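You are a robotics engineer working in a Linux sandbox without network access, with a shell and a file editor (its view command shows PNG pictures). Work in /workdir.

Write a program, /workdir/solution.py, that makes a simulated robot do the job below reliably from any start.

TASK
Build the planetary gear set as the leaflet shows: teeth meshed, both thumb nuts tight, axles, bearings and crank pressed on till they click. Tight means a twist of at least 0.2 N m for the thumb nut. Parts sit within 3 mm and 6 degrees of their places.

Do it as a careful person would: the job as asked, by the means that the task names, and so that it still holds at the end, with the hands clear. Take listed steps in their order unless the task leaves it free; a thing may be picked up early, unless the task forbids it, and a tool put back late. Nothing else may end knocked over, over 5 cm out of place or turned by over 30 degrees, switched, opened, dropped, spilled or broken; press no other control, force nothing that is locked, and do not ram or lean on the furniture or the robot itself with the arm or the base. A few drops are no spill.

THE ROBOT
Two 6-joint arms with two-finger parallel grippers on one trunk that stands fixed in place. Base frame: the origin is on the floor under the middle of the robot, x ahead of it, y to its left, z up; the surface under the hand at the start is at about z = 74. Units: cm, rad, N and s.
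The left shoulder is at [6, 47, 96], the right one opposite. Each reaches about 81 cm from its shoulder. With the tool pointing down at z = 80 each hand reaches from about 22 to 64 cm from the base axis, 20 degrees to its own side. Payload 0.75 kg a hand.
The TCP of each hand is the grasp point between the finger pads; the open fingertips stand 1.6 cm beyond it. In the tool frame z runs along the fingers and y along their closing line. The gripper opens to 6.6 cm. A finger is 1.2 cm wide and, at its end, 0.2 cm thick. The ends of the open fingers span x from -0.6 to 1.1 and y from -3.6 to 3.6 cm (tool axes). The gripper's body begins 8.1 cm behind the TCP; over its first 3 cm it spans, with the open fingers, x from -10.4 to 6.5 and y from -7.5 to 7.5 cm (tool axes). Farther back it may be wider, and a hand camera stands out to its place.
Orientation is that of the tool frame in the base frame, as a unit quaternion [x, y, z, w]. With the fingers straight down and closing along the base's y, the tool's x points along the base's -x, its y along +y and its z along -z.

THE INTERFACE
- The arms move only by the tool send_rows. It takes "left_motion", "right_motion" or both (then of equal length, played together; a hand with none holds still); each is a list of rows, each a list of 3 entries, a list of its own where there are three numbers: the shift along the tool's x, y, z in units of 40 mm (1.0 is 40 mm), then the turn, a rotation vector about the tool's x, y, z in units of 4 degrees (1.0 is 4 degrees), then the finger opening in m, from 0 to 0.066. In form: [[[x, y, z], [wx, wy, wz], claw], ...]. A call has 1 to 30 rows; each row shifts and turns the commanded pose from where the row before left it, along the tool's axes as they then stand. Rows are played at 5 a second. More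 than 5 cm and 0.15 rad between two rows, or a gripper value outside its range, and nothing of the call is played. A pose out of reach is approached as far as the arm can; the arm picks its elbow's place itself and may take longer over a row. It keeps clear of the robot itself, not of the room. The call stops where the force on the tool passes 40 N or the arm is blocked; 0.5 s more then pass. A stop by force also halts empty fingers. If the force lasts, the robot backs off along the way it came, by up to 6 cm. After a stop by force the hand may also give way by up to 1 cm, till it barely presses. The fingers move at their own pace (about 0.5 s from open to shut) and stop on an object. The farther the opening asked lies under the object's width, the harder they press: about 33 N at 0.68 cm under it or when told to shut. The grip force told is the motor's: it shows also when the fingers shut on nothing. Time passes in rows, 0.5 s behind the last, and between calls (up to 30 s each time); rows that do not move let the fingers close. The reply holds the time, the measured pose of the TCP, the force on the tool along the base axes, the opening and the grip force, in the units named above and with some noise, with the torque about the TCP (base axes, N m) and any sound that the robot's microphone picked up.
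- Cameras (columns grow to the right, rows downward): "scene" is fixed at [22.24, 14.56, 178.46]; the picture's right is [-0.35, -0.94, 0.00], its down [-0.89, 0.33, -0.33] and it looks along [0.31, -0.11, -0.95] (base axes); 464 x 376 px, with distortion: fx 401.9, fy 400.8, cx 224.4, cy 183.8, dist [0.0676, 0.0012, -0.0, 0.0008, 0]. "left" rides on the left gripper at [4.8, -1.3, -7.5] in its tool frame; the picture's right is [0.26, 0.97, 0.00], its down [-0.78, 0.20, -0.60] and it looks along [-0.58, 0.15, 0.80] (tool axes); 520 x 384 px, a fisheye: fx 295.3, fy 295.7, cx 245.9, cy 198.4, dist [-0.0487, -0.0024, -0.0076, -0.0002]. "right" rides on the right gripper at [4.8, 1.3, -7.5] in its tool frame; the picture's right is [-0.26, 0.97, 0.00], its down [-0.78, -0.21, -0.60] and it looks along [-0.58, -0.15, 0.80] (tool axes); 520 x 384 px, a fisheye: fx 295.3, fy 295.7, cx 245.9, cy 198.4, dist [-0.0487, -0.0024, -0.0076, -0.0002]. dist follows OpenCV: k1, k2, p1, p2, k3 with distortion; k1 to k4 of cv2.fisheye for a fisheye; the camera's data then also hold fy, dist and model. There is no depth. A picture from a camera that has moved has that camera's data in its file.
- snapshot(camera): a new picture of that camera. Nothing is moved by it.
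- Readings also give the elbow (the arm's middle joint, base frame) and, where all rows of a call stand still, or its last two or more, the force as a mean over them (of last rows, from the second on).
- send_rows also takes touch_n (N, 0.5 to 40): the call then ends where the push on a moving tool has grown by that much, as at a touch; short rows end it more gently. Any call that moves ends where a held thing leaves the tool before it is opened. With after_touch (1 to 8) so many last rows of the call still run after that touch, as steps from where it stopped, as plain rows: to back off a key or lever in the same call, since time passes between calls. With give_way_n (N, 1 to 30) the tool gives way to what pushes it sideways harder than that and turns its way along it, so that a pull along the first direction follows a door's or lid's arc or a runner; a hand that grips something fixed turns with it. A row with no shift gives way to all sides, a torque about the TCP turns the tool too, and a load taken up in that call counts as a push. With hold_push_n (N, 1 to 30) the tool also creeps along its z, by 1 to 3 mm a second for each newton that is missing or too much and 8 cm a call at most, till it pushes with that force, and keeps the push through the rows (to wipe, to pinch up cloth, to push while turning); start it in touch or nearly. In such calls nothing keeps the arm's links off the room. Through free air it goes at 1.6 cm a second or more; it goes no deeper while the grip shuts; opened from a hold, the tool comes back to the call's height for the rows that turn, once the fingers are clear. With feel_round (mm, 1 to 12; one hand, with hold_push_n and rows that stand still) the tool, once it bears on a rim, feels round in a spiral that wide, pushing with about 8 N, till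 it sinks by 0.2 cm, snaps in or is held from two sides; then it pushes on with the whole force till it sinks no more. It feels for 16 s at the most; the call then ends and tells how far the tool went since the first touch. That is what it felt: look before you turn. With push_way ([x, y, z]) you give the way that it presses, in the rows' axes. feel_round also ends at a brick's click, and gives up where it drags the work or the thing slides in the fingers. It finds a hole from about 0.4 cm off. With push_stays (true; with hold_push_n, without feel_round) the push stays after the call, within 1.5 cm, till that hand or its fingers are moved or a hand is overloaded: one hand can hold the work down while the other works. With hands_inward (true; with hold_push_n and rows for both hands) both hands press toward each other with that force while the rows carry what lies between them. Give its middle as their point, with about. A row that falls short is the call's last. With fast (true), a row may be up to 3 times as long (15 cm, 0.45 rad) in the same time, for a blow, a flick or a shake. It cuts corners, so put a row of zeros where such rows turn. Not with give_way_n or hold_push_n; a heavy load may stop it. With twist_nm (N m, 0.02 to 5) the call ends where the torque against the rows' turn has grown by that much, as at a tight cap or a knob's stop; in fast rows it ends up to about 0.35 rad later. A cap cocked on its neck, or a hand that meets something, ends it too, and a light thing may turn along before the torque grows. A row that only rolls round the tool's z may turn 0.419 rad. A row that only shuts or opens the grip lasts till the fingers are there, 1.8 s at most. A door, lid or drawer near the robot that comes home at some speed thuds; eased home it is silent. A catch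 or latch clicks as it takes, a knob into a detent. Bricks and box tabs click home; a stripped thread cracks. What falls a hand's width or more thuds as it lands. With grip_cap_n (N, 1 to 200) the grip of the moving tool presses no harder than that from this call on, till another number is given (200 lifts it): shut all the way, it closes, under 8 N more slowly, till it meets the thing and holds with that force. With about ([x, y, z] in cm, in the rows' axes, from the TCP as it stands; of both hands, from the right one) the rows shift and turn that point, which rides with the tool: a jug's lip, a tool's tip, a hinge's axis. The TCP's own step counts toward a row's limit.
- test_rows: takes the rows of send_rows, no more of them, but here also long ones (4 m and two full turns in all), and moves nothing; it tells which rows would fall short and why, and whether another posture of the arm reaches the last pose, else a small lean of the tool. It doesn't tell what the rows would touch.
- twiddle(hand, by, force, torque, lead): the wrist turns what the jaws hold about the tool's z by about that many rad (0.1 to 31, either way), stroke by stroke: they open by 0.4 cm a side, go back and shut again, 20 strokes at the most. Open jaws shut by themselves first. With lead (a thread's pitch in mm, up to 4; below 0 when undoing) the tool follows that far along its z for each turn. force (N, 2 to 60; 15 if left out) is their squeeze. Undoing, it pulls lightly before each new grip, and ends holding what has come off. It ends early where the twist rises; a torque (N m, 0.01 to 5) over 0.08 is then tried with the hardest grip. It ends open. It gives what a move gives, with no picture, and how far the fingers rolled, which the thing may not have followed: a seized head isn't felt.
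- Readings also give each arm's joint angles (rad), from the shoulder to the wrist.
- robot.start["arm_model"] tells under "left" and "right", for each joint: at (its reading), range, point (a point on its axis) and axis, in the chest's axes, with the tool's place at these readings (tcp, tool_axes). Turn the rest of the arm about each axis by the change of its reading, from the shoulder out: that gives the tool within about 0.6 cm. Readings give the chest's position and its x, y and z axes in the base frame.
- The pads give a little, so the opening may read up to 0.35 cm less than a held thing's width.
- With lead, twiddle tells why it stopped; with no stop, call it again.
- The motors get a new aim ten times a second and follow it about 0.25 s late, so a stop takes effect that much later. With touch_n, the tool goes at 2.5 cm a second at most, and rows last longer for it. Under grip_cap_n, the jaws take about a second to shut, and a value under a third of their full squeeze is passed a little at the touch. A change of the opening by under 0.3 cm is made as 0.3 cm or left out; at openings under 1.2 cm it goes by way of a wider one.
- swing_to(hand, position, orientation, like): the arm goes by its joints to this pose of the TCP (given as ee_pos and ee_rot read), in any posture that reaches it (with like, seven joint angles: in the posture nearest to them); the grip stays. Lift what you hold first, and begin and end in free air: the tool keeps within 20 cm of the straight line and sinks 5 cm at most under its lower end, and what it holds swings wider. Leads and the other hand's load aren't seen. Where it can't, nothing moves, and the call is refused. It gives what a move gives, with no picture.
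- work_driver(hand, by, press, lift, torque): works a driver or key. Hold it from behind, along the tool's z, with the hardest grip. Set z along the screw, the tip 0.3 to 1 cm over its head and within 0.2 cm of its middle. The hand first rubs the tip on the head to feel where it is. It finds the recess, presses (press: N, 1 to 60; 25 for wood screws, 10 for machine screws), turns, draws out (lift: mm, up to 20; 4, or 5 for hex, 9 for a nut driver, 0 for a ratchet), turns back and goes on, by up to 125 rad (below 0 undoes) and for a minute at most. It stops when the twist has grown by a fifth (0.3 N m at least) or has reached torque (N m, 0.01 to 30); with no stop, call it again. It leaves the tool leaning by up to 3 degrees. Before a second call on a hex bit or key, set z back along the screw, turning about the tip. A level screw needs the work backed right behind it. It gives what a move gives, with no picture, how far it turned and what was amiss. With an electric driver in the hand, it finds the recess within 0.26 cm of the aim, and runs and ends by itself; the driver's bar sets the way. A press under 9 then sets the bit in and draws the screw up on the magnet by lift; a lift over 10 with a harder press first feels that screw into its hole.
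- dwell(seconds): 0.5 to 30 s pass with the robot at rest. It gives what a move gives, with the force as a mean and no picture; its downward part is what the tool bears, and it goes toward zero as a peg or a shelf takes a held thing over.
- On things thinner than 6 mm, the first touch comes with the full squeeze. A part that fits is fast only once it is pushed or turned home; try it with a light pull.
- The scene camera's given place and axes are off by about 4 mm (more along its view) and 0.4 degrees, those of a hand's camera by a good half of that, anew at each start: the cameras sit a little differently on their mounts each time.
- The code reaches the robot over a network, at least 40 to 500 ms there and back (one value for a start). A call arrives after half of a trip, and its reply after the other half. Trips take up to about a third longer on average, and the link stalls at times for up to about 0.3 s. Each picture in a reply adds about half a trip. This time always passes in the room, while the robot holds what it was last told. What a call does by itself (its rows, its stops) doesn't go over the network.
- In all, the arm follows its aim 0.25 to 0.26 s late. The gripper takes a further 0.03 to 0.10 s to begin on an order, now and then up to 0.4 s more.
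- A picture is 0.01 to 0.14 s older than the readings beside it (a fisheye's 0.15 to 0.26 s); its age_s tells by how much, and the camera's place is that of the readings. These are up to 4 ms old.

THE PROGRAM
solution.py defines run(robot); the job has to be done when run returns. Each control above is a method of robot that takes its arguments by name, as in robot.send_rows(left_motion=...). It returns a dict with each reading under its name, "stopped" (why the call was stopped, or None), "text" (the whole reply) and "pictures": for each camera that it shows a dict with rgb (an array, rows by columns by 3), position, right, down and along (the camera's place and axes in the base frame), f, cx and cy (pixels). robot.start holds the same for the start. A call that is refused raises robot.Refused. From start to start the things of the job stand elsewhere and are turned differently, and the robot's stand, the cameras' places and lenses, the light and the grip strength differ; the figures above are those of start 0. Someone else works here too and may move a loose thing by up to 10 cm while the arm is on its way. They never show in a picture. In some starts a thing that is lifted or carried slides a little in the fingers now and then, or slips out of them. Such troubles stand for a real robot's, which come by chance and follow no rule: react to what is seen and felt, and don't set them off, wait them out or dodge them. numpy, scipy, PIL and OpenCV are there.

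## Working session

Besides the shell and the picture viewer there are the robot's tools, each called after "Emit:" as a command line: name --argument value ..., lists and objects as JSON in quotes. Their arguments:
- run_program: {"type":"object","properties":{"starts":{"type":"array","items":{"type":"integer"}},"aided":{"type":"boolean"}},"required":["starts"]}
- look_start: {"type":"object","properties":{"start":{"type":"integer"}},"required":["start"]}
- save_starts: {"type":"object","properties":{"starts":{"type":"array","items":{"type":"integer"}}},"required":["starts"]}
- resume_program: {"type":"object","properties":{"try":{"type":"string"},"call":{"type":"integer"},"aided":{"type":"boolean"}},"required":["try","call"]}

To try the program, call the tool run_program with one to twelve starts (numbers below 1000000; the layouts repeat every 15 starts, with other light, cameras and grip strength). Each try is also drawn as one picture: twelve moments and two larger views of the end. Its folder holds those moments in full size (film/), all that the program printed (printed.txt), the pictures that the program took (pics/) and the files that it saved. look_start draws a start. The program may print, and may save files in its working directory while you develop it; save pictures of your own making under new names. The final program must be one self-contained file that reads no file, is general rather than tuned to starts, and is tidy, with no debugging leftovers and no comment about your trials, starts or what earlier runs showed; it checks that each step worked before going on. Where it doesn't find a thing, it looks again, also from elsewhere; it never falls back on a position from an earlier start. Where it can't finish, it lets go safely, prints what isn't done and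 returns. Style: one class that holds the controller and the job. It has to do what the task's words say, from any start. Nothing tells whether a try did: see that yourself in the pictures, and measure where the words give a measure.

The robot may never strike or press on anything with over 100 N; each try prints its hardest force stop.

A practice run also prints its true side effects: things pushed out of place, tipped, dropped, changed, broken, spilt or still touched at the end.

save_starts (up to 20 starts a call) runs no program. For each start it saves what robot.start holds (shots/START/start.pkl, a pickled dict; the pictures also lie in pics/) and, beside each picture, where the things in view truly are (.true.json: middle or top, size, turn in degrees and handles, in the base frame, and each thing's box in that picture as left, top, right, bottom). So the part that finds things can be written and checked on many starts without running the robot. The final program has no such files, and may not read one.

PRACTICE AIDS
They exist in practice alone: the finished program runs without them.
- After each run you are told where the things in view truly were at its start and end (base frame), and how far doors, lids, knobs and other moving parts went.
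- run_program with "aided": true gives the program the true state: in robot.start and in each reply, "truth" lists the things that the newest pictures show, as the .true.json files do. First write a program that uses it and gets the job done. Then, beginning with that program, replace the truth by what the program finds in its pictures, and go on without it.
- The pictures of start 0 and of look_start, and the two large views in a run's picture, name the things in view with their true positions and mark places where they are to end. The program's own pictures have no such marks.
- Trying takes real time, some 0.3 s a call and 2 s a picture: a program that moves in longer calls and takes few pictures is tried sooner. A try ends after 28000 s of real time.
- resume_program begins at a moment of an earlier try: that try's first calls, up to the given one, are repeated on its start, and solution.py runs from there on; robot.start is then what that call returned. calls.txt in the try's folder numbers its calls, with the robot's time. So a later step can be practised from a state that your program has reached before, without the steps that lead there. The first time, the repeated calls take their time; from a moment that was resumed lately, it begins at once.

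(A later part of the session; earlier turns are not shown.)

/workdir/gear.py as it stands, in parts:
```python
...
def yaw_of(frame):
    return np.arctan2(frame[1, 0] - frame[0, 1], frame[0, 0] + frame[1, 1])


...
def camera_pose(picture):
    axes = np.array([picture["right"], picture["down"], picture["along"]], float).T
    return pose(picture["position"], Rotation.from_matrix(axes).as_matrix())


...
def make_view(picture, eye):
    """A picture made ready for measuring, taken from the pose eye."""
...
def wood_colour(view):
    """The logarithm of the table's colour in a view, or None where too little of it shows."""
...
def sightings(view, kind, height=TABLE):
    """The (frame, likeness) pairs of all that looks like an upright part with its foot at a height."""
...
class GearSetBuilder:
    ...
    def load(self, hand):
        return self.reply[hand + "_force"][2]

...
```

View /workdir/v/b.png

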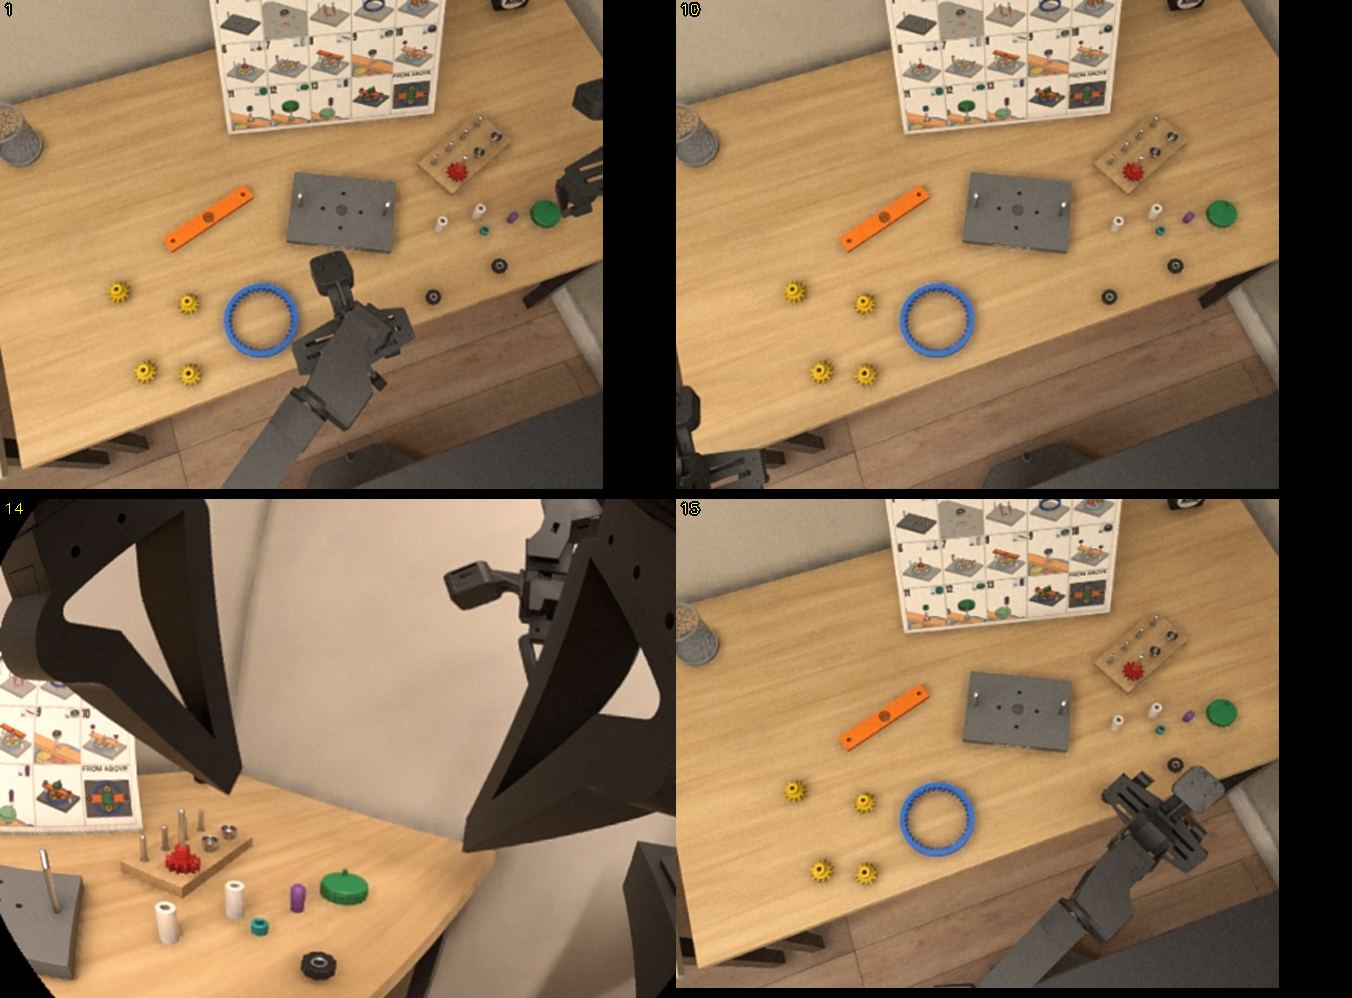

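```bash
cd /workdir && cat src/c_vision.py
```

```text
# ---------------------------------------------------------------- seeing

# How much a pixel looks like each colour, from the logarithms of its green and blue shares
# and of its brightness, all counted from the wood of the table.
COLOURS = {
    "steel": lambda g, b, light: 1.6 * np.clip(b, -0.1, 0.5),
    "grey": lambda g, b, light: np.clip(1.2 * b - light, -0.3, 0.9),
    "dark": lambda g, b, light: -light,
    "white": lambda g, b, light: 2.0 * (light + (2 * b - g) / 3),
    "yellow": lambda g, b, light: 1.5 * np.clip(g - b - 1.5 * np.abs(g), -0.25, 0.6),
    "orange": lambda g, b, light: 0.7 * np.clip(-b - 2 * np.abs(g + 0.43), -0.7, 0.9),
    "red": lambda g, b, light: np.clip(-g - 0.1, 0, 0.9),
    "blue": lambda g, b, light: np.clip(b - 0.3, 0, 1.0),
    "green": lambda g, b, light: np.clip(g - 0.05, 0, 0.8),
    "purple": lambda g, b, light: 1.5 * np.clip(np.minimum(b + 0.1, b - 2 * g), 0, 0.6),
}
# The least strength at which a pixel counts as a vivid colour, or else as a neutral one.
VIVID = {"yellow": 0.3, "orange": 0.2, "red": 0.25, "blue": 0.45, "green": 0.3, "purple": 0.42}
NEUTRAL = {"steel": 0.25, "grey": 0.45, "dark": 0.6, "white": 0.4}


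def camera_pose(picture):
    axes = np.array([picture["right"], picture["down"], picture["along"]], float).T
    return pose(picture["position"], Rotation.from_matrix(axes).as_matrix())


def project(view, points):
    """The pixels of points that are given in the camera's frame."""
    x, y, z = np.moveaxis(points, -1, 0)
    k = view["dist"]
    if view["model"] == "fisheye":
        off = np.hypot(x, y) + 1e-12
        angle = np.minimum(np.arctan2(off, z), 1.3)
        a2 = angle ** 2
        scale = angle * (1 + a2 * (k[0] + a2 * (k[1] + a2 * (k[2] + a2 * k[3])))) / off
        x, y = x * scale, y * scale
    else:
        x, y = x / z, y / z
        r2 = x * x + y * y
        scale = 1 + r2 * (k[0] + r2 * (k[1] + r2 * k[4]))
        x, y = (x * scale + 2 * k[2] * x * y + k[3] * (r2 + 2 * x * x),
                y * scale + k[2] * (r2 + 2 * y * y) + 2 * k[3] * x * y)
    return np.stack([view["f"] * x + view["cx"], view["fy"] * y + view["cy"]], axis=-1)


def pixels_of(view, points):
    return project(view, apply(inverse(view["eye"]), points))


def on_level(view, pixels, height):
    """Where the rays through pixels meet the level of that height."""
    lens = np.array([[view["f"], 0, view["cx"]], [0, view["fy"], view["cy"]], [0, 0, 1]])
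    undistort = cv2.fisheye.undistortPoints if view["model"] == "fisheye" else cv2.undistortPoints
    flat = undistort(np.asarray(pixels, float).reshape(-1, 1, 2), lens, np.asarray(view["dist"], float))[:, 0]
    rays = np.c_[flat, np.ones(len(flat))] @ view["eye"][:3, :3].T
    origin = view["eye"][:3, 3]
    return origin + rays * ((height - origin[2]) / np.minimum(rays[:, 2], -1e-3))[:, None]


def sample(image, pixels, outside=None):
    grid = pixels.reshape(len(pixels), -1, 2).astype(np.float32)
    border = cv2.BORDER_REPLICATE if outside is None else cv2.BORDER_CONSTANT
    values = cv2.remap(image, grid, None, cv2.INTER_LINEAR, borderMode=border, borderValue=outside or 0)
    return values.reshape(pixels.shape[:-1] + image.shape[2:])


def make_view(picture, eye):
    """A picture made ready for measuring, taken from the pose eye."""
    view = {key: picture[key] for key in ("f", "fy", "cx", "cy", "dist", "model")}
    smooth = cv2.GaussianBlur(np.asarray(picture["rgb"], np.float32), (0, 0), 0.7)
    rows, columns = np.indices(smooth.shape[:2])
    blind = np.hypot(columns - view["cx"], rows - view["cy"]) > 0.94 * view["f"]
    view.update(eye=eye, rgb=smooth, wood=np.zeros(3), maps={}, blind=blind.astype(np.uint8) * 255)
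    return view


def wood_colour(view):
    """The logarithm of the table's colour in a view, or None where too little of it shows."""
    grid = np.stack(np.meshgrid(np.arange(42.0, 74), np.arange(-55.0, 55), [TABLE]), axis=-1).reshape(-1, 3)
    pixels = pixels_of(view, grid)
    colours = sample(view["rgb"], pixels)[sample(view["blind"], pixels, 255) == 0]
    colours = colours[(colours[:, 0] > 1.25 * colours[:, 2]) & (colours[:, 0] > 70) & (colours[:, 0] < 250)]
    return np.log(np.median(colours, axis=0) + 12) if len(colours) > 60 else None


def shares(view):
    if "shares" not in view["maps"]:
        red, green, blue = np.moveaxis((np.log(view["rgb"] + 12) - view["wood"]).astype(np.float32), -1, 0)
        view["maps"]["shares"] = green - red, blue - red, (red + green + blue) / 3
    return view["maps"]["shares"]


def colour_map(view, colour):
    if colour not in view["maps"]:
        view["maps"][colour] = COLOURS[colour](*shares(view))
    return view["maps"][colour]


def fill(mask, outlines, value=255):
    cv2.fillPoly(mask, [np.round(np.clip(line, -3000, 3000) * 16).astype(np.int32) for line in outlines],
                 float(value), shift=4)


def slices(view, form, frame):
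    """Level cuts through a shape, close enough to cover it in a view: their heights and outlines in pixels."""
    seen, spacing = inverse(view["eye"]) @ frame, 1.5 if lean_of(frame) < 20 else 0.7
    for lines, bottom, top in form["solids"]:
        low, high = ([project(view, apply(seen, np.c_[line, np.full(len(line), z)])) for line in lines]
                     for z in (bottom, top))
        for share in np.linspace(0, 1, int(min(np.abs(high[0] - low[0]).max() / spacing, 120)) + 2):
            yield frame[2, 3] + bottom + share * (top - bottom), [a + share * (b - a) for a, b in zip(low, high)]


def paint(view, form, frame, mask=None):
    """Marks the pixels that a shape covers."""
    mask = np.zeros_like(view["blind"]) if mask is None else mask
    for _, outlines in slices(view, form, frame):
        fill(mask, outlines)
    return mask


def skyline(view, forms):
    """For each pixel, the height at which its ray first meets one of the (shape, frame) pairs."""
    heights = np.zeros(view["blind"].shape, np.float32)
    for height, outlines in sorted((cut for form in forms for cut in slices(view, *form)), key=lambda cut: cut[0]):
        fill(heights, outlines, height)
    return heights


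def paint_fingers(view, mount, opening):
    """Marks the pixels that the fingers of a camera's own hand cover."""
    mask = np.zeros_like(view["blind"])
    for side in (1, -1):
        sections = finger_sections(opening, side)
        pixels = project(view, apply(inverse(mount), np.linspace(sections, np.roll(sections, 1, axis=1), 4)))
        for k in range(len(sections) - 1):
            fill(mask, [cv2.convexHull(pixels[:, k:k + 2].reshape(-1, 2).astype(np.float32))[:, 0]])
    return mask


def edge_pixels(view, seen, points, tangents):
    """The pixels of edge points, and the directions there from the edges' left to their right."""
    pixels = project(view, apply(seen, points))
    along = project(view, apply(seen, points + 0.01 * tangents)) - pixels
    along /= np.linalg.norm(along, axis=1, keepdims=True) + 1e-12
    return pixels, np.c_[-along[:, 1], along[:, 0]]


def outline(view, part, frame):
    """The points, tangents and colours of the edges that a part shows to a view."""
    seen = inverse(view["eye"]) @ frame
    eye = inverse(seen)[:3, 3]
    pieces = []

    def level(line, heights):
        along = np.roll(line, -1, axis=0) - np.roll(line, 1, axis=0)
        along /= np.linalg.norm(along, axis=1, keepdims=True)
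        return np.c_[line, np.broadcast_to(heights, len(line))], np.c_[along, np.zeros(len(line))]

    for lines, bottom, top in part["solids"] if part["colour"] else ():
        for line in lines:
            for height, shown, sense in ((top, eye[2] > top, 1), (bottom, eye[2] < bottom, -1)):
                points, along = level(line, height)
                facing = ((eye - points) * np.cross(along, UP)).sum(axis=1)
                rim = (facing > 0) != shown
                pieces.append((points[rim], along[rim] * (sense if shown else -sense)))
            heights = np.arange(bottom + 0.12, top - 0.05, 0.16)
            for k in np.flatnonzero((facing > 0) != (np.roll(facing, 1) > 0)) if len(line) <= 60 else ():
                corner = line[k] if abs(facing[k]) < abs(facing[k - 1]) else line[k - 1]
                pieces.append((np.c_[np.tile(corner, (len(heights), 1)), heights],
                               np.tile(-UP if facing[k] > 0 else UP, (len(heights), 1))))
    edges = [(np.zeros((0, 3)), np.zeros((0, 3)), np.zeros(0, object))]
    if pieces:
        points, tangents = (np.vstack(column) for column in zip(*pieces))
        pixels, normals = edge_pixels(view, seen, points, tangents)
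        covered = paint(view, part, frame)
        keep = (sample(covered, pixels + 2.2 * normals) < 60) & (sample(covered, pixels - 1.2 * normals) > 190)
        edges.append((points[keep], tangents[keep], np.full(keep.sum(), part["colour"], object)))
    for line, height, colour in part["marks"]:
        if eye[2] > height:
            edges.append((*level(line, height), np.full(len(line), colour, object)))
    return tuple(np.concatenate(column) for column in zip(*edges))


def contrast(view, colours, inner, outer):
    out = np.zeros(inner.shape[:-1], np.float32)
    for colour in set(colours):
        mine = colours == colour
        if colour == "any":
            ratio = (sample(view["rgb"], inner[mine]) + 12) / (sample(view["rgb"], outer[mine]) + 12)
            out[mine] = 0.5 * np.minimum(np.linalg.norm(np.log(ratio), axis=-1), 0.45)
        else:
            out[mine] = sample(colour_map(view, colour), inner[mine]) - sample(colour_map(view, colour), outer[mine])
    return out


def find_edges(view, colours, pixels, normals, reach):
    """How far along each normal the best edge lies, and whether there is one."""
    steps = np.arange(-reach, reach + 0.01, 0.5)
    line = pixels[:, None] + steps[:, None] * normals[:, None]
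    drop = contrast(view, colours, line - normals[:, None], line + normals[:, None])
    best = np.argmax(np.minimum(drop, 0.25 + 0.3 * drop) * (1 - 0.3 * (steps / reach) ** 2), axis=1)
    across = steps[best, None] + np.arange(-2.5, 2.51, 0.5)
    profile = sample(view["rgb"], pixels[:, None] + across[..., None] * normals[:, None])
    change = profile[:, :1] - profile[:, -1:]
    inside = ((profile - profile[:, -1:]) * change).sum(axis=2) / ((change ** 2).sum(axis=2) + 1e-6)
    offsets = steps[best] + 0.5 * np.clip(inside[:, 1:-1], 0, 1).sum(axis=1) - 2.25
    return offsets, drop[np.arange(len(best)), best] > 0.09


def best_shift(view, colours, pixels, normals, reach):
    """The shift in the picture that lays an outline best onto edges."""
    steps = np.linspace(-reach, reach, 2 * int(reach / 1.5) + 1)
    shifts = np.stack(np.meshgrid(steps, steps), axis=-1).reshape(-1, 2)
    grid = pixels[:, None] + shifts
    drop = contrast(view, colours, grid - 1.5 * normals[:, None], grid + 1.5 * normals[:, None])
    score = np.clip(drop, -0.1, 0.4).sum(axis=0) * (1 - 0.15 * (shifts ** 2).sum(axis=1) / reach ** 2)
    return shifts[np.argmax(score)]


def fit_edges(view, edges_at, guess, doubt, search=0, blind=None):
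    """Moves a frame until its edges lie on those of the picture.

    doubt is the covariance of the guess along and about the base's axes, search how many pixels it
    may be off. The edges of one colour may all seem a little wider or narrower than they are.
    Gives the frame, the share of the edge points in sight that were found, their number, and the
    doubt that is left.
    """
    blind = view["blind"] if blind is None else view["blind"] | blind
    blind = cv2.dilate(blind, np.ones((5, 5), np.uint8))
    to_eye, frame = inverse(view["eye"]), guess
    for stage, reach in enumerate(([search] if search else []) + [5, 3, 2, 2]):
        points, tangents, colours = edges_at(frame)
        pixels, normals = edge_pixels(view, to_eye @ frame, points, tangents) if len(points) else (points, points)
        shown = sample(blind, pixels, 255) == 0 if len(points) else np.zeros(0, bool)
        if shown.sum() < 8:
            return guess, 0.0, 0, doubt
        points, colours, pixels, normals = points[shown], colours[shown], pixels[shown], normals[shown]
        if search and stage == 0:
            goals, found = pixels + best_shift(view, colours, pixels, normals, search), np.ones(len(points), bool)
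        else:
            offsets, found = find_edges(view, colours, pixels, normals, reach)
            goals = pixels + offsets[:, None] * normals
        trust = found / (0.25 ** 2 * max(1.0, found.sum() / 20))
        groups = (colours[:, None] == np.array(sorted(set(colours)), object)).astype(float)
        widths = np.zeros(groups.shape[1])
        prior = block_diag(np.linalg.inv(doubt), np.eye(len(widths)) / 0.4 ** 2)
        for _ in range(4):
            world = apply(frame, points)
            pixels = project(view, apply(to_eye, world))
            miss = ((goals - pixels) * normals).sum(axis=1) - groups @ widths
            slope = np.stack([((project(view, apply(to_eye, world + 1e-3 * axis)) - pixels) * normals).sum(axis=1)
                              for axis in np.eye(3)], axis=1) / 1e-3
            slope = np.c_[slope, np.cross(world - frame[:3, 3], slope), groups]
            weight = trust / (1 + (miss / (0.35 * reach if reach > 2 else 0.7)) ** 2) ** 2
            left = np.linalg.inv(slope.T @ (slope * weight[:, None]) + prior)
            step = left @ (slope.T @ (weight * miss) + prior @ np.r_[difference(guess, frame), -widths])
            frame, widths = moved(frame, step[:6]), widths + step[6:]
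    good = found & (np.abs(miss) < 0.9)
    return frame, good.mean(), int(good.sum()), left[:6, :6]


def part_doubt(frame, slack, rise, lean, spin):
    """The covariance of a part that may be off sideways and in height, lean, and be turned about its own axis."""
    along = np.outer(frame[:3, 2], frame[:3, 2])
    return block_diag(np.diag(np.square([slack, slack, rise])), lean ** 2 * (np.eye(3) - along) + spin ** 2 * along)


def fit_part(view, form, guess, doubt, search=0, blind=None):
    return fit_edges(view, lambda frame: outline(view, form, frame), guess, doubt, search, blind)


def joint_outline(view, forms, cover, origin):
    """The edges that several (shape, frame) pairs show past all that may cover them, in the frame origin."""
    heights, edges = skyline(view, forms + cover), []
    for form, frame in forms:
        points, tangents, colours = outline(view, form, frame)
        if len(points):
            pixels, normals = edge_pixels(view, inverse(view["eye"]) @ frame, points, tangents)
            before = np.maximum(*(sample(heights, pixels + off * normals) for off in (2.2, 4.0)))
            shown = before < apply(frame, points)[:, 2] + 0.2
            local = inverse(origin) @ frame
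            edges.append((apply(local, points[shown]), tangents[shown] @ local[:3, :3].T, colours[shown]))
    return tuple(np.concatenate(column) for column in zip(*edges))


def peg_turn(view, crank):
    """How far the peg is turned from the x of a crank's frame, and how clearly its dark side shows there."""
    eye = apply(inverse(crank), view["eye"][:3, 3])
    turns, scores = np.radians(np.arange(0, 360, 0.5)), []
    for angle in turns:
        foot = rot_z(angle) @ PEG
        facing = np.arctan2(eye[1] - foot[1], eye[0] - foot[0])
        side = [foot + 0.27 * heading(facing + off) + z * UP for off in np.linspace(-1, 1, 5) for z in (0.1, 0.2, 0.3)]
        disc = [foot + 0.44 * heading(facing + off) for off in np.linspace(-1.9, 1.9, 15)]
        light = sample(shares(view)[2], pixels_of(view, apply(crank, [side, disc]))).mean(axis=1)
        scores.append(light[1] - light[0])
    return turns[np.argmax(scores)], max(scores)


def vivid(view):
    return np.any([colour_map(view, colour) > least for colour, least in VIVID.items()], axis=0)


def blobs(view, colour):
    """The patches of a colour, each cut off at half its own strength, as lists of pixels."""
    strength, barred = colour_map(view, colour), view["blind"] > 0
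    if colour in NEUTRAL:
        barred |= vivid(view)
    if colour == "white":
        strength = strength - cv2.medianBlur(np.clip(strength * 100, 0, 255).astype(np.uint8), 61) / 100
    lit = (strength > {**VIVID, **NEUTRAL}[colour]) & ~barred
    count, labels, boxes, _ = cv2.connectedComponentsWithStats(lit.astype(np.uint8))
    for label, (left, top, width, height, area) in enumerate(boxes):
        if label and area >= 6:
            box = np.s_[top:top + height, left:left + width]
            inside = np.where(labels[box] == label, strength[box], 0)
            strong = inside > 0.5 * np.percentile(inside[inside > 0], 85)
            count, pieces = cv2.connectedComponents(strong.astype(np.uint8))
            for piece in np.flatnonzero(np.bincount(pieces[strong]) >= 6):
                yield np.argwhere(pieces == piece)[:, ::-1] + [left, top]


def match(view, form, frame, pixels):
    """Shifts a shape onto a blob; gives its frame and the share of their pixels that both have."""
    level = frame[2, 3] + form["height"] / 2
    for last in (False, False, True):
        covered = paint(view, form, frame) & ~view["blind"]
        if not covered.any():
            return frame, 0.0
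        if not last:
            seen, drawn = on_level(view, [pixels.mean(axis=0), cv2.findNonZero(covered).mean(axis=(0, 1))], level)
            frame = shifted(frame, seen - drawn)
    both = np.count_nonzero(covered[pixels[:, 1], pixels[:, 0]])
    return frame, both / (len(pixels) + np.count_nonzero(covered) - both)


def sightings(view, kind, height=TABLE):
    """The (frame, likeness) pairs of all that looks like an upright part with its foot at a height."""
    form, found = SHAPES[kind], []
    for pixels in blobs(view, form["colour"]):
        spots = on_level(view, pixels[::len(pixels) // 400 + 1], height + form["height"] / 2)[:, :2]
        spread, axes = np.linalg.eigh(np.cov(spots.T))
        x, y = spots.mean(axis=0)
        size = np.sqrt(max(spread[1], 0)) / max(form["radius"], form["height"] / 3)
        if BENCH[0, 0] < x < BENCH[1, 0] and BENCH[0, 1] < y < BENCH[1, 1] and 0.15 < size < 2.0:
            yaw = wrap(np.arctan2(axes[1, 1], axes[0, 1]) + np.pi / 2, np.pi) - np.pi / 2
            found.append(match(view, form, upright(x, y, height, yaw), pixels))
    return sorted(found, key=lambda pair: -pair[1])


def standing_out(view, colour):
    """Marks the pixels that may belong to a part of a colour; a neutral one counts from the ground round it."""
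    key = "lit", colour
    if key not in view["maps"]:
        if colour in VIVID:
            lit = colour_map(view, colour) > 0.5 * (VIVID[colour] + COLOURS[colour](0.0, 0.0, 0.0))
        else:
            levels = np.clip(128 + 50 * colour_map(view, colour or "white"), 0, 255).astype(np.uint8)
            compare = cv2.subtract if colour else cv2.absdiff
            lit = (compare(levels, cv2.medianBlur(levels, 81)) > 8) & ~vivid(view)
        view["maps"][key] = cv2.dilate(lit.astype(np.uint8), np.ones((7, 7), np.uint8))
    return view["maps"][key]


def likely_frames(views, form_at, axes, feet):
    """Of a shape turned by the axes, with its foot at any of many places: the best (score, frame) of each patch."""
    form = form_at(pose(feet[0], axes))
    corners = np.vstack([np.c_[lines[0], np.full(len(lines[0]), z)]
                         for lines, bottom, top in form["solids"] for z in (bottom + 0.1, top - 0.1)])
    core = corners[np.linspace(0, len(corners) - 2, 9).astype(int)] * [0.8, 0.8, 1]
    misses, hits = np.zeros((2, len(feet)))
    for view in views:
        pixels = pixels_of(view, feet + (core @ axes.T)[:, None])
        shown, lit = sample(view["masked"], pixels, 255) == 0, sample(standing_out(view, form["colour"]), pixels) > 0
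        misses, hits = misses + (shown & ~lit).sum(axis=0), hits + (shown & lit).sum(axis=0)
    feet = feet[(hits >= 12) & (misses <= 0.15 * hits)]
    patches = np.floor(feet[:, :2] / 4) @ [1000, 1]
    for patch in np.unique(patches):
        mine, scores = feet[patches == patch], []
        for view in views:
            frame = pose(mine.mean(axis=0), axes)
            points, tangents, colours = outline(view, form_at(frame), frame)
            if len(points):
                normals = edge_pixels(view, inverse(view["eye"]) @ frame, points, tangents)[1][:, None]
                pixels = pixels_of(view, mine + (points @ axes.T)[:, None])
                drop = np.clip(contrast(view, colours, pixels - 2 * normals, pixels + 2 * normals) / 0.2, -0.3, 1)
                scores.append(np.where(sample(view["masked"], pixels, 255) == 0, drop, 0.3))
        if scores:
            scores = np.vstack(scores).mean(axis=0)
            yield scores.max(), pose(mine[np.argmax(scores)], axes)


def fit_views(views, form, frame, doubt):
    """Fits a shape to several views at once; gives the share of its edges that they show there, and its frame."""
    play = np.diag(np.square([0.06] * 3 + [0.004] * 3))
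    for view in views:
        frame, _, _, doubt = fit_part(view, form, frame, doubt + play, 0, view["masked"])
    fits = [fit_part(view, form, frame, play, 0, view["masked"]) for view in views]
    found = sorted(share * count / (count + 8) for _, share, count, _ in fits)
    return 0.6 * found[-2] + 0.4 * np.mean(found), frame


def rack_frame(view, sun):
    """The rack's frame, from the sun gear in it and the turn at which steel shows in all its other places, or None."""
    steel = [[[x, y, z + share * SHAPES[kind]["height"]] for share in (0.35, 0.55, 0.75, 0.95)]
             for kind in ("axle", "bearing") for x, y, z in RACK[kind]]
    frames = [upright(*sun[:2, 3], TABLE, yaw) @ pose(-np.array(RACK["sun"][0]) * [1, 1, 0])
              for yaw in np.radians(np.arange(360))]
    strength = cv2.morphologyEx(colour_map(view, "steel"), cv2.MORPH_TOPHAT, np.ones((31, 31), np.uint8))
    strength = cv2.GaussianBlur(strength * (cv2.dilate(view["blind"], np.ones((13, 13), np.uint8)) == 0), (0, 0), 2)
    scores = sample(strength, pixels_of(view, np.array([apply(frame, steel) for frame in frames])), 0.0)
    scores = np.clip(scores, 0, 0.4).mean(axis=2)
    best = np.argmax(np.sqrt(scores).sum(axis=1))
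    return frames[best] if np.count_nonzero(scores[best] > 0.12) >= 5 else None


def table_front(view):
    """How clearly the scene shows the table's front edge, and at which x."""
    xs = np.arange(BENCH[0, 0] - 2, BENCH[0, 0] + 12, 0.25)
    grid = np.stack(np.meshgrid(xs, np.arange(-35.0, 30), [TABLE], indexing="ij"), axis=-1)[:, :, 0]
    colours = np.log(sample(view["rgb"], pixels_of(view, grid)) + 12)
    steps = np.percentile(np.linalg.norm(colours[4:] - colours[:-4], axis=-1), 40, axis=1)
    return steps.max(), xs[2 + np.argmax(steps)]
```

```bash
cd /workdir && cat > /tmp/a.py <<'E'
from off import *
L=load('042_start42')
for name,n,kw,r in L:
    if name=='snapshot' and kw['camera']=='scene':
        p=r['pictures']['scene']; v=make_view(p,camera_pose(p)); w=wood_colour(v); v['wood']=w
        print(n,[(f[:2,3].round(1),round(np.degrees(yaw_of(f))),round(l,2)) for f,l in sightings(v,'plate')])
E
python3 /tmp/a.py 2>&1 | tail || true; cp /tmp/a.py a_.py; python3 a_.py
```

```text
1 [(array([ 52.3, -54.4]), -57, np.float64(0.46)), (array([33.9, 42.5]), -93, np.float64(0.44)), (array([ 67.5, -67.1]), -33, np.float64(0.36)), (array([48.6, 13.3]), -14, np.float64(0.04))]
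10 [(array([62.8, -8. ]), -117, np.float64(0.97)), (array([36.6, 47.8]), -113, np.float64(0.38)), (array([48.6, 13.4]), -180, np.float64(0.04)), (array([48.2, 12.5]), 0, np.float64(0.04)), (array([ 49.4, -42.2]), -152, np.float64(0.01))]
15 [(array([62.8, -8. ]), -116, np.float64(0.98)), (array([35.8, 46.8]), -110, np.float64(0.33)), (array([48.5, 13.3]), -170, np.float64(0.04)), (array([48.2, 12.4]), -58, np.float64(0.04)), (array([ 49.4, -42.2]), -153, np.float64(0.01))]
1 [(array([ 52.3, -54.4]), -57, np.float64(0.46)), (array([33.9, 42.5]), -93, np.float64(0.44)), (array([ 67.5, -67.1]), -33, np.float64(0.36)), (array([48.6, 13.3]), -14, np.float64(0.04))]
10 [(array([62.8, -8. ]), -117, np.float64(0.97)), (array([36.6, 47.8]), -113, np.float64(0.38)), (array([48.6, 13.4]), -180, np.float64(0.04)), (array([48.2, 12.5]), 0, np.float64(0.04)), (array([ 49.4, -42.2]), -152, np.float64(0.01))]
15 [(array([62.8, -8. ]), -116, np.float64(0.98)), (array([35.8, 46.8]), -110, np.float64(0.33)), (array([48.5, 13.3]), -170, np.float64(0.04)), (array([48.2, 12.4]), -58, np.float64(0.04)), (array([ 49.4, -42.2]), -153, np.float64(0.01))]
```

```bash
cd /workdir && rm a_.py; awk '/===== 13/,0' runs/042_start30/say.txt | cut -c1-220 | head -120
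```

```text
===== 13 bridge 800 995
    fetch bridge -inf 
    pass bridge 0.0 
    spot bridge 1.0 138 [ 1.1  0.2 -1. ] [ 0.1 -0.   0.2] 
    spot bridge 1.0 105 [ 0.5  0.  -0.1] [-0.  0. -0.] 
    hook [ 0.1 -0.1  0.7] [-5.5  3.1  1.2] 
    draw [66.5 16.1 74.5] [ 7.  -3.3 -1.5] 
    draw [64.1 17.3 74.4] [ 3.8 -2.7 -1.5] 
    draw [60.4 19.4 74.6] [ 6.  -2.9 -2.6] 
    draw [56.3 21.4 74.7] [ 4.2 -2.1 -2.5] 
    draw [52.8 23.  74.9] [ 5.4 -3.2 -2.2] 
    fetch bridge -inf 
    pass bridge 6.12 
    spot bridge 1.0 126 [ 4.3 -0.5 -0.1] [ 0.  -0.   1.6] 
    spot bridge 0.99 118 [ 0.  -0.6 -0.3] [-0.1 -0.  -0. ] 
    gripped bridge [-1.2  1.1 -0.4] 3.09 4.0 
    STOPPED stopped in row 5 (left hand): the held thing left the tool; the commanded pose is now the measured one stopped in row 5 (left hand): the held thing left the tool; the commanded pose is now the measured one
    MISHAP the bridge slipped out of the fingers stopped in row 5 (left hand): the held thing left the tool; the commanded pose is now the measured one
    sought bridge [52.5 23.5 75. ] 0.91 
    checked bridge 0.93 [54.8 26.1 73.9] [ 0. -0. 10.] 
    fetch bridge -inf 
    pass bridge 6.12 
    spot bridge 0.99 125 [ 0.3 -0.3 -0.2] [0.1 0.  0. ] 
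    spot bridge 1.0 118 [-0.1 -0.4 -0.1] [-0.1 -0.  -0. ] 
    gripped bridge [ 0.1 -0.7 -0.7] 3.13 4.0 
    fetch bridge 6.67 
    spot bridge 0.99 96 [0.2 1.9 0.9] [-0.   0.3  0.1] 
    spot bridge 1.0 96 [ 0.5 -0.1 -0.3] [ 0.1  0.  -0. ] 
    gripped bridge [-0.4 -1.1  1.1] 3.13 4.0 
    spot plate 0.71 199 [-0.9 -0.5 -0.1] [-0.1 -0.1 -0.1] [0.2 0.2 0.3] 
    spot plate 0.81 105 [ 0.1 -0.2 -0.2] [0.1 0.  0.1] [0.2 0.1 0.2] 
    held bridge 0.98 85 [ 0.  -0.1 -0.2] [ 0.1 -0.   0.4] 0.98 85 [-0.  -0.2 -0.1] [ 0.2 -0.   0.4] 0.77 66 [ 1.6 -0.7  3.2] [1.1 1.1 0.4] 
    rub [1.7 1.  7.2] [ 0.1 -0.7 -0. ] [-0.1  0.1  2. ] 
    rub [-2.8  0.5  2.6] [-0.5  0.4  0.5] [-0.3  0.   0.7] 
    rub [0.5 0.1 0. ] [-0.3 -0.1 -0.3] [-1.9 -0.8  0.6] 
    rub [ 1.7 -0.5 -0.5] [-0.  -0.4  0.1] [-1.3 -0.1  1.1] 
    rub [-0.1  0.2 -0.8] [-0.3 -0.  -0.2] [0.4 0.6 0.1] 
    rub [ 0.2  0.2 -3. ] [-0.4 -0.1 -0. ] [ 0.5 -0.8  0.3] 
    rub [ 0.4  0.3 -6.4] [-0.4  0.1 -0. ] [-1.  -0.7  0.9] 
    entered bridge True 
    slide [ 1.6  1.3 10.4] [-1.4 -1.5  3.2] 
    slide [1.8 1.3 9.6] [-3.9 -4.1 15.9] 
    slide [1.5 1.2 9.7] [-3.2 -2.9  6.3] 
    slide [1.8 1.3 9.5] [-3.3 -2.6 16.7] 
    slide [0.5 0.4 7.4] [0.4 0.5 1.8] 
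    slide [0.9 0.7 2.7] [-0.4 -1.   0.8] 
    spot plate 0.98 125 [ 0.7  0.6 -0.2] [-0.1  0.2 -0.1] [0.1 0.1 0.4] 
    spot bridge 0.86 87 [ 0.3  0.4 -0.1] [ 0.2  0.  -0.1] 
    OFF bridge [-0.4  0.3 -0.1] 
CHECKPOINT 13 922
===== 14 bearing 922 1191
    fetch bearing 7.05 
    spot bearing 1.0 56 [-6.5 -1.3 -0.1] [0.1 0.1 0. ] 
    spot bearing 1.0 56 [ 1.2  0.  -1.6] [0.1 0.1 0. ] 
    gripped bearing [ 0.6  0.1 -0.2] 2.06 12.0 
    spot plate 0.8 207 [ 0.3  0.1 -0.3] [-0.   0.1  0. ] [0.1 0.1 0.2] 
    held bearing 0.82 41 [-0.7 -0.2  0.7] [-0.5 -0.5 -0. ] 0.82 41 [-0.8 -0.2  1. ] [-0.2 -0.6  0. ] 0.26 13 [1.8 1.6 4.3] [ 0.9 -1.7 -0. ] 
    rub [-0.2  0.4  5.5] [0.6 0.  0.6] [-0.4 -0.4  1. ] 
    rub [-0.2 -0.1  1.4] [0.6 0.  0. ] [-1.  -1.   0.5] 
    rub [ 0.4 -0.2  0.9] [ 0.7 -0.1  0. ] [0.6 0.8 2.1] 
    rub [ 0.1 -0.1 -2.1] [ 0.7  0.1 -0.3] [1.2 0.2 1.1] 
    rub [-0.7 -0.4 -5.5] [0.5 0.2 0.2] [-1.8 -1.3  1.1] 
    entered bearing True 
    slide [ 0.2  0.7 12.2] [0.4 2.2 1.7] 
    slide [0.7 1.2 2.9] [-0.1  0.4  6.9] 
    slide [1.1 1.1 2.8] [ 1.  -0.9  6.6] 
    spot plate 0.81 140 [-1.1 -0.3 -0.5] [ 0.1 -0.1  0.2] [0.1 0.2 0.3] 
    press 8 80.82 [ 0.4  0.3 19.2] False 
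    press 14 80.81 [-0.1 -1.  21.9] False 
    press 20 80.8 [-1.7 -0.3 23.7] False 
    press 26 80.8 [-2.6 -1.8 26.8] False 
    press 32 80.78 [-0.7 -0.5 36. ] False 
    pressed [0.7 0.3 6. ] 1.36 
    spot plate 0.82 133 [ 0.1 -0.1 -0.2] [ 0.2 -0.2 -0. ] [0.1 0.2 0.3] 
    press 8 80.84 [ 0.4 -0.9 19.1] False 
    press 14 80.83 [-2.5 -1.9 20.7] False 
    press 20 80.82 [-2.  -1.2 24.2] False 
    press 26 80.81 [ 0.1  0.9 33.1] False 
    press 32 80.78 [ 1.   0.  36.8] False 
    press 38 80.78 [-1.5 -1.  38. ] False 
    STOPPED stopped in row 3 (right hand): the force on the tool passed its limit at 45 N (the readings are from after the stop); the commanded pose is now the measured one stops so far: 1, the hardest at 45 N | stopped 
    press 44 80.83 [-2.  -0.8  3.1] False stops so far: 1, the hardest at 45 N | stopped in row 3 (right hand): the force on the tool passed its limit at 45 N (the readings are from after the 
    pressed [2.1 0.5 5.8] 1.39 stops so far: 1, the hardest at 45 N
    MISHAP the bearing hasn't clicked stops so far: 1, the hardest at 45 N
    sought bearing [ 47.4 -20.3  75. ] 0.39 stops so far: 1, the hardest at 45 N
    checked bearing 0.26 [ 51.4 -19.4  78.1] [-0.2 -4.4  9. ] stops so far: 1, the hardest at 45 N
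    sought bearing [ 48. -20.  74.] 0.42 stops so far: 1, the hardest at 45 N
    checked bearing 0.22 [ 51.8 -19.7  78.2] [ 1.4 -9.9 -0.2] stops so far: 1, the hardest at 45 N
    sought bearing [44. -4. 74.] 0.11 stops so far: 1, the hardest at 45 N
    sought bearing [ 62. -12.  74.] -0.02 stops so far: 1, the hardest at 45 N
    sought bearing [ 62. -32.  74.] 0.25 stops so far: 1, the hardest at 45 N
    sought bearing [ 48. -42.  74.] 0.37 stops so far: 1, the hardest at 45 N
    checked bearing 0.33 [ 52.8 -40.   73.8] [-4.3 -1.9  8.8] stops so far: 1, the hardest at 45 N
    sought bearing [44.  4. 74.] -0.04 stops so far: 1, the hardest at 45 N
    sought bearing [ 68. -38.  74.] 0.23 stops so far: 1, the hardest at 45 N
    sought bearing [ 60. -52.  74.] 0.4 stops so far: 1, the hardest at 45 N
    checked bearing 0.19 [ 57.  -45.7  74.4] [-2.1 -3.6  9.1] stops so far: 1, the hardest at 45 N
    sought bearing [62. 12. 74.] -0.12 stops so far: 1, the hardest at 45 N
    sought bearing [48. 20. 74.] 0.09 stops so far: 1, the hardest at 45 N
    sought bearing [62. 32. 74.] 0.0 stops so far: 1, the hardest at 45 N
    sought bearing [68. 38. 74.] 0.0 stops so far: 1, the hardest at 45 N
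    sought bearing [48. 42. 74.] 0.47 stops so far: 1, the hardest at 45 N
    checked bearing -0.03 [39.  47.  74.4] [-3.9 -1.7  9.1] stops so far: 1, the hardest at 45 N
    sought bearing [60. 52. 74.] 0.07 stops so far: 1, the hardest at 45 N
Traceback (most recent call last):
  File "/workdir/job.py", line 18, in drive
    else: b.do_step(*STEPS[k]); checkpoint(b,str(k))
          ~~~~~~~~~^^^^^^^^^^^
  File "/workdir/gear.py", line 2073, in do_step
    self.persist(self.install, part, seat, mouth)
    ~~~~~~~~~~~~^^^^^^^^^^^^^^^^^^^^^^^^^^^^^^^^^
  File "/workdir/gear.py", line 2061, in persist
    self.find(part)
    ~~~~~~~~~^^^^^^
  File "/workdir/gear.py", line 2045, in find
    raise RuntimeError(f"the {part.kind} is nowhere to be seen")
RuntimeError: the bearing is nowhere to be seen

FAILED 14 RuntimeError('the bearing is nowhere to be seen')
```

```bash
cd /workdir && grep -n "=====\|MISHAP\|sought\|checked\|OFF\|FAILED\|turn up\|pass \|STOPPED" runs/042_start63/say.txt | cut -c1-200; cat runs/042_start63/printed.txt
```

```text
1:===== -2  0 0
139:===== -1  67 99
186:===== 0 bearing 163 212
209:    OFF bearing [-0.1  0.2 -0.9] 
211:===== 1 axle 206 269
238:===== 2 axle 258 338
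256:===== 3 axle 290 379
277:===== 4 axle 329 427
282:    STOPPED stopped in row 6 (right hand): the held thing left the tool; the commanded pose is now the measured one stopped in row 6 (right hand): the held thing left the tool; the commanded pose 
283:    MISHAP the axle slipped out of the fingers stopped in row 6 (right hand): the held thing left the tool; the commanded pose is now the measured one
284:    sought axle [ 44.7 -17.3  75. ] 0.21 
285:    sought axle [ 48. -20.  74.] 0.24 
286:    sought axle [44. -4. 74.] 0.49 
287:    checked axle 0.63 [ 45.3 -16.3  76.5] [ 3.7  9.2 -1.1] 
288:    turn up axle -inf 
291:    STOPPED stopped in row 1 (right hand): the force on the tool passed its limit at 40 N (the readings are from after the stop); the commanded pose is now the measured one stops so far: 1, the ha
293:    MISHAP the axle isn't where it was stops so far: 1, the hardest at 40 N
294:    sought axle [ 45.5 -16.   75. ] 0.5 stops so far: 1, the hardest at 40 N
295:    checked axle 0.67 [ 45.3 -16.1  76.6] [ 3.7  9.2 -1.2] stops so far: 1, the hardest at 40 N
296:    turn up axle -inf stops so far: 1, the hardest at 40 N
300:    turn up axle 4.02 stops so far: 1, the hardest at 40 N
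329:===== 5 ring 539 691
331:    pass ring 7.28 stops so far: 1, the hardest at 40 N
335:    STOPPED stopped in row 5 (left hand): the held thing left the tool; the commanded pose is now the measured one heard: thud | stops so far: 1, the hardest at 40 N | stopped in row 5 (left hand)
336:    MISHAP the ring slipped out of the fingers heard: thud | stops so far: 1, the hardest at 40 N | stopped in row 5 (left hand): the held thing left the tool; the commanded pose is now the measur
337:    sought ring [50.4 13.5 75. ] 0.89 stops so far: 1, the hardest at 40 N
338:    checked ring 0.89 [50.1 13.5 73.9] [ 0. -0. 10.] stops so far: 1, the hardest at 40 N
340:    pass ring 7.28 stops so far: 1, the hardest at 40 N
358:    OFF ring [-0.2 -0.   0.7] stops so far: 1, the hardest at 40 N
360:===== 6 planet 635 802
362:    pass planet 6.97 stops so far: 1, the hardest at 40 N
386:    OFF planet [-0.2  0.1  0.9] stops so far: 1, the hardest at 40 N
388:===== 7 planet 695 878
390:    pass planet 7.03 stops so far: 1, the hardest at 40 N
414:    OFF planet [-0.2 -0.   0.9] stops so far: 1, the hardest at 40 N
416:===== 8 planet 756 961
418:    pass planet 7.03 stops so far: 1, the hardest at 40 N
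458:    OFF planet [-0.1 -0.1  0.8] stops so far: 1, the hardest at 40 N
460:===== 9 planet 830 1094
462:    pass planet 7.03 stops so far: 1, the hardest at 40 N
493:    OFF planet [ 0.  -0.1  0.8] stops so far: 1, the hardest at 40 N
495:===== 10 sun 896 1227
523:    OFF sun [0.3 0.1 1.3] stops so far: 1, the hardest at 40 N
525:===== 11 sleeve 940 1342
544:    OFF sleeve [-0.2 -0.1  0. ] stops so far: 1, the hardest at 40 N
546:===== 12 sleeve 973 1391
568:    OFF sleeve [ 0.  -0.1  1.4] stops so far: 1, the hardest at 40 N
570:===== 13 bridge 1009 1465
572:    pass bridge 0.0 stops so far: 1, the hardest at 40 N
582:    pass bridge 5.91 stops so far: 1, the hardest at 40 N
590:    STOPPED stopped in row 23 (right hand): the held thing left the tool; the commanded pose is now the measured one heard: thud, thud | stops so far: 1, the hardest at 40 N | stopped in row 23 (r
591:    MISHAP the bridge slipped out of the fingers heard: thud, thud | stops so far: 1, the hardest at 40 N | stopped in row 23 (right hand): the held thing left the tool; the commanded pose is now 
592:    sought bridge [ 41.8 -19.7  75. ] 0.04 stops so far: 1, the hardest at 40 N
593:    sought bridge [ 48. -20.  74.] 0.01 stops so far: 1, the hardest at 40 N
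594:    sought bridge [44. -4. 74.] -0.01 stops so far: 1, the hardest at 40 N
595:    sought bridge [ 62. -12.  74.] 0.0 stops so far: 1, the hardest at 40 N
596:    sought bridge [ 48. -42.  74.] 0.0 stops so far: 1, the hardest at 40 N
597:    sought bridge [ 62. -32.  74.] 0.0 stops so far: 1, the hardest at 40 N
598:    sought bridge [44.  4. 74.] 0.0 stops so far: 1, the hardest at 40 N
599:    sought bridge [ 68. -38.  74.] 0.0 stops so far: 1, the hardest at 40 N
600:    sought bridge [ 60. -52.  74.] 0.0 stops so far: 1, the hardest at 40 N
601:    sought bridge [62. 12. 74.] 0.0 stops so far: 1, the hardest at 40 N
602:    sought bridge [48. 20. 74.] 0.0 stops so far: 1, the hardest at 40 N
603:    sought bridge [62. 32. 74.] 0.0 stops so far: 1, the hardest at 40 N
604:    sought bridge [48. 42. 74.] 0.0 stops so far: 1, the hardest at 40 N
605:    sought bridge [68. 38. 74.] 0.0 stops so far: 1, the hardest at 40 N
606:    sought bridge [60. 52. 74.] 0.0 stops so far: 1, the hardest at 40 N
621:FAILED 13 RuntimeError('the bridge is nowhere to be seen')
Trying again: the axle slipped out of the fingers.
Trying again: the axle isn't where it was.
Trying again: the ring slipped out of the fingers.
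Trying again: the bridge slipped out of the fingers.
FAILED 13 RuntimeError('the bridge is nowhere to be seen') 1206 1710
```

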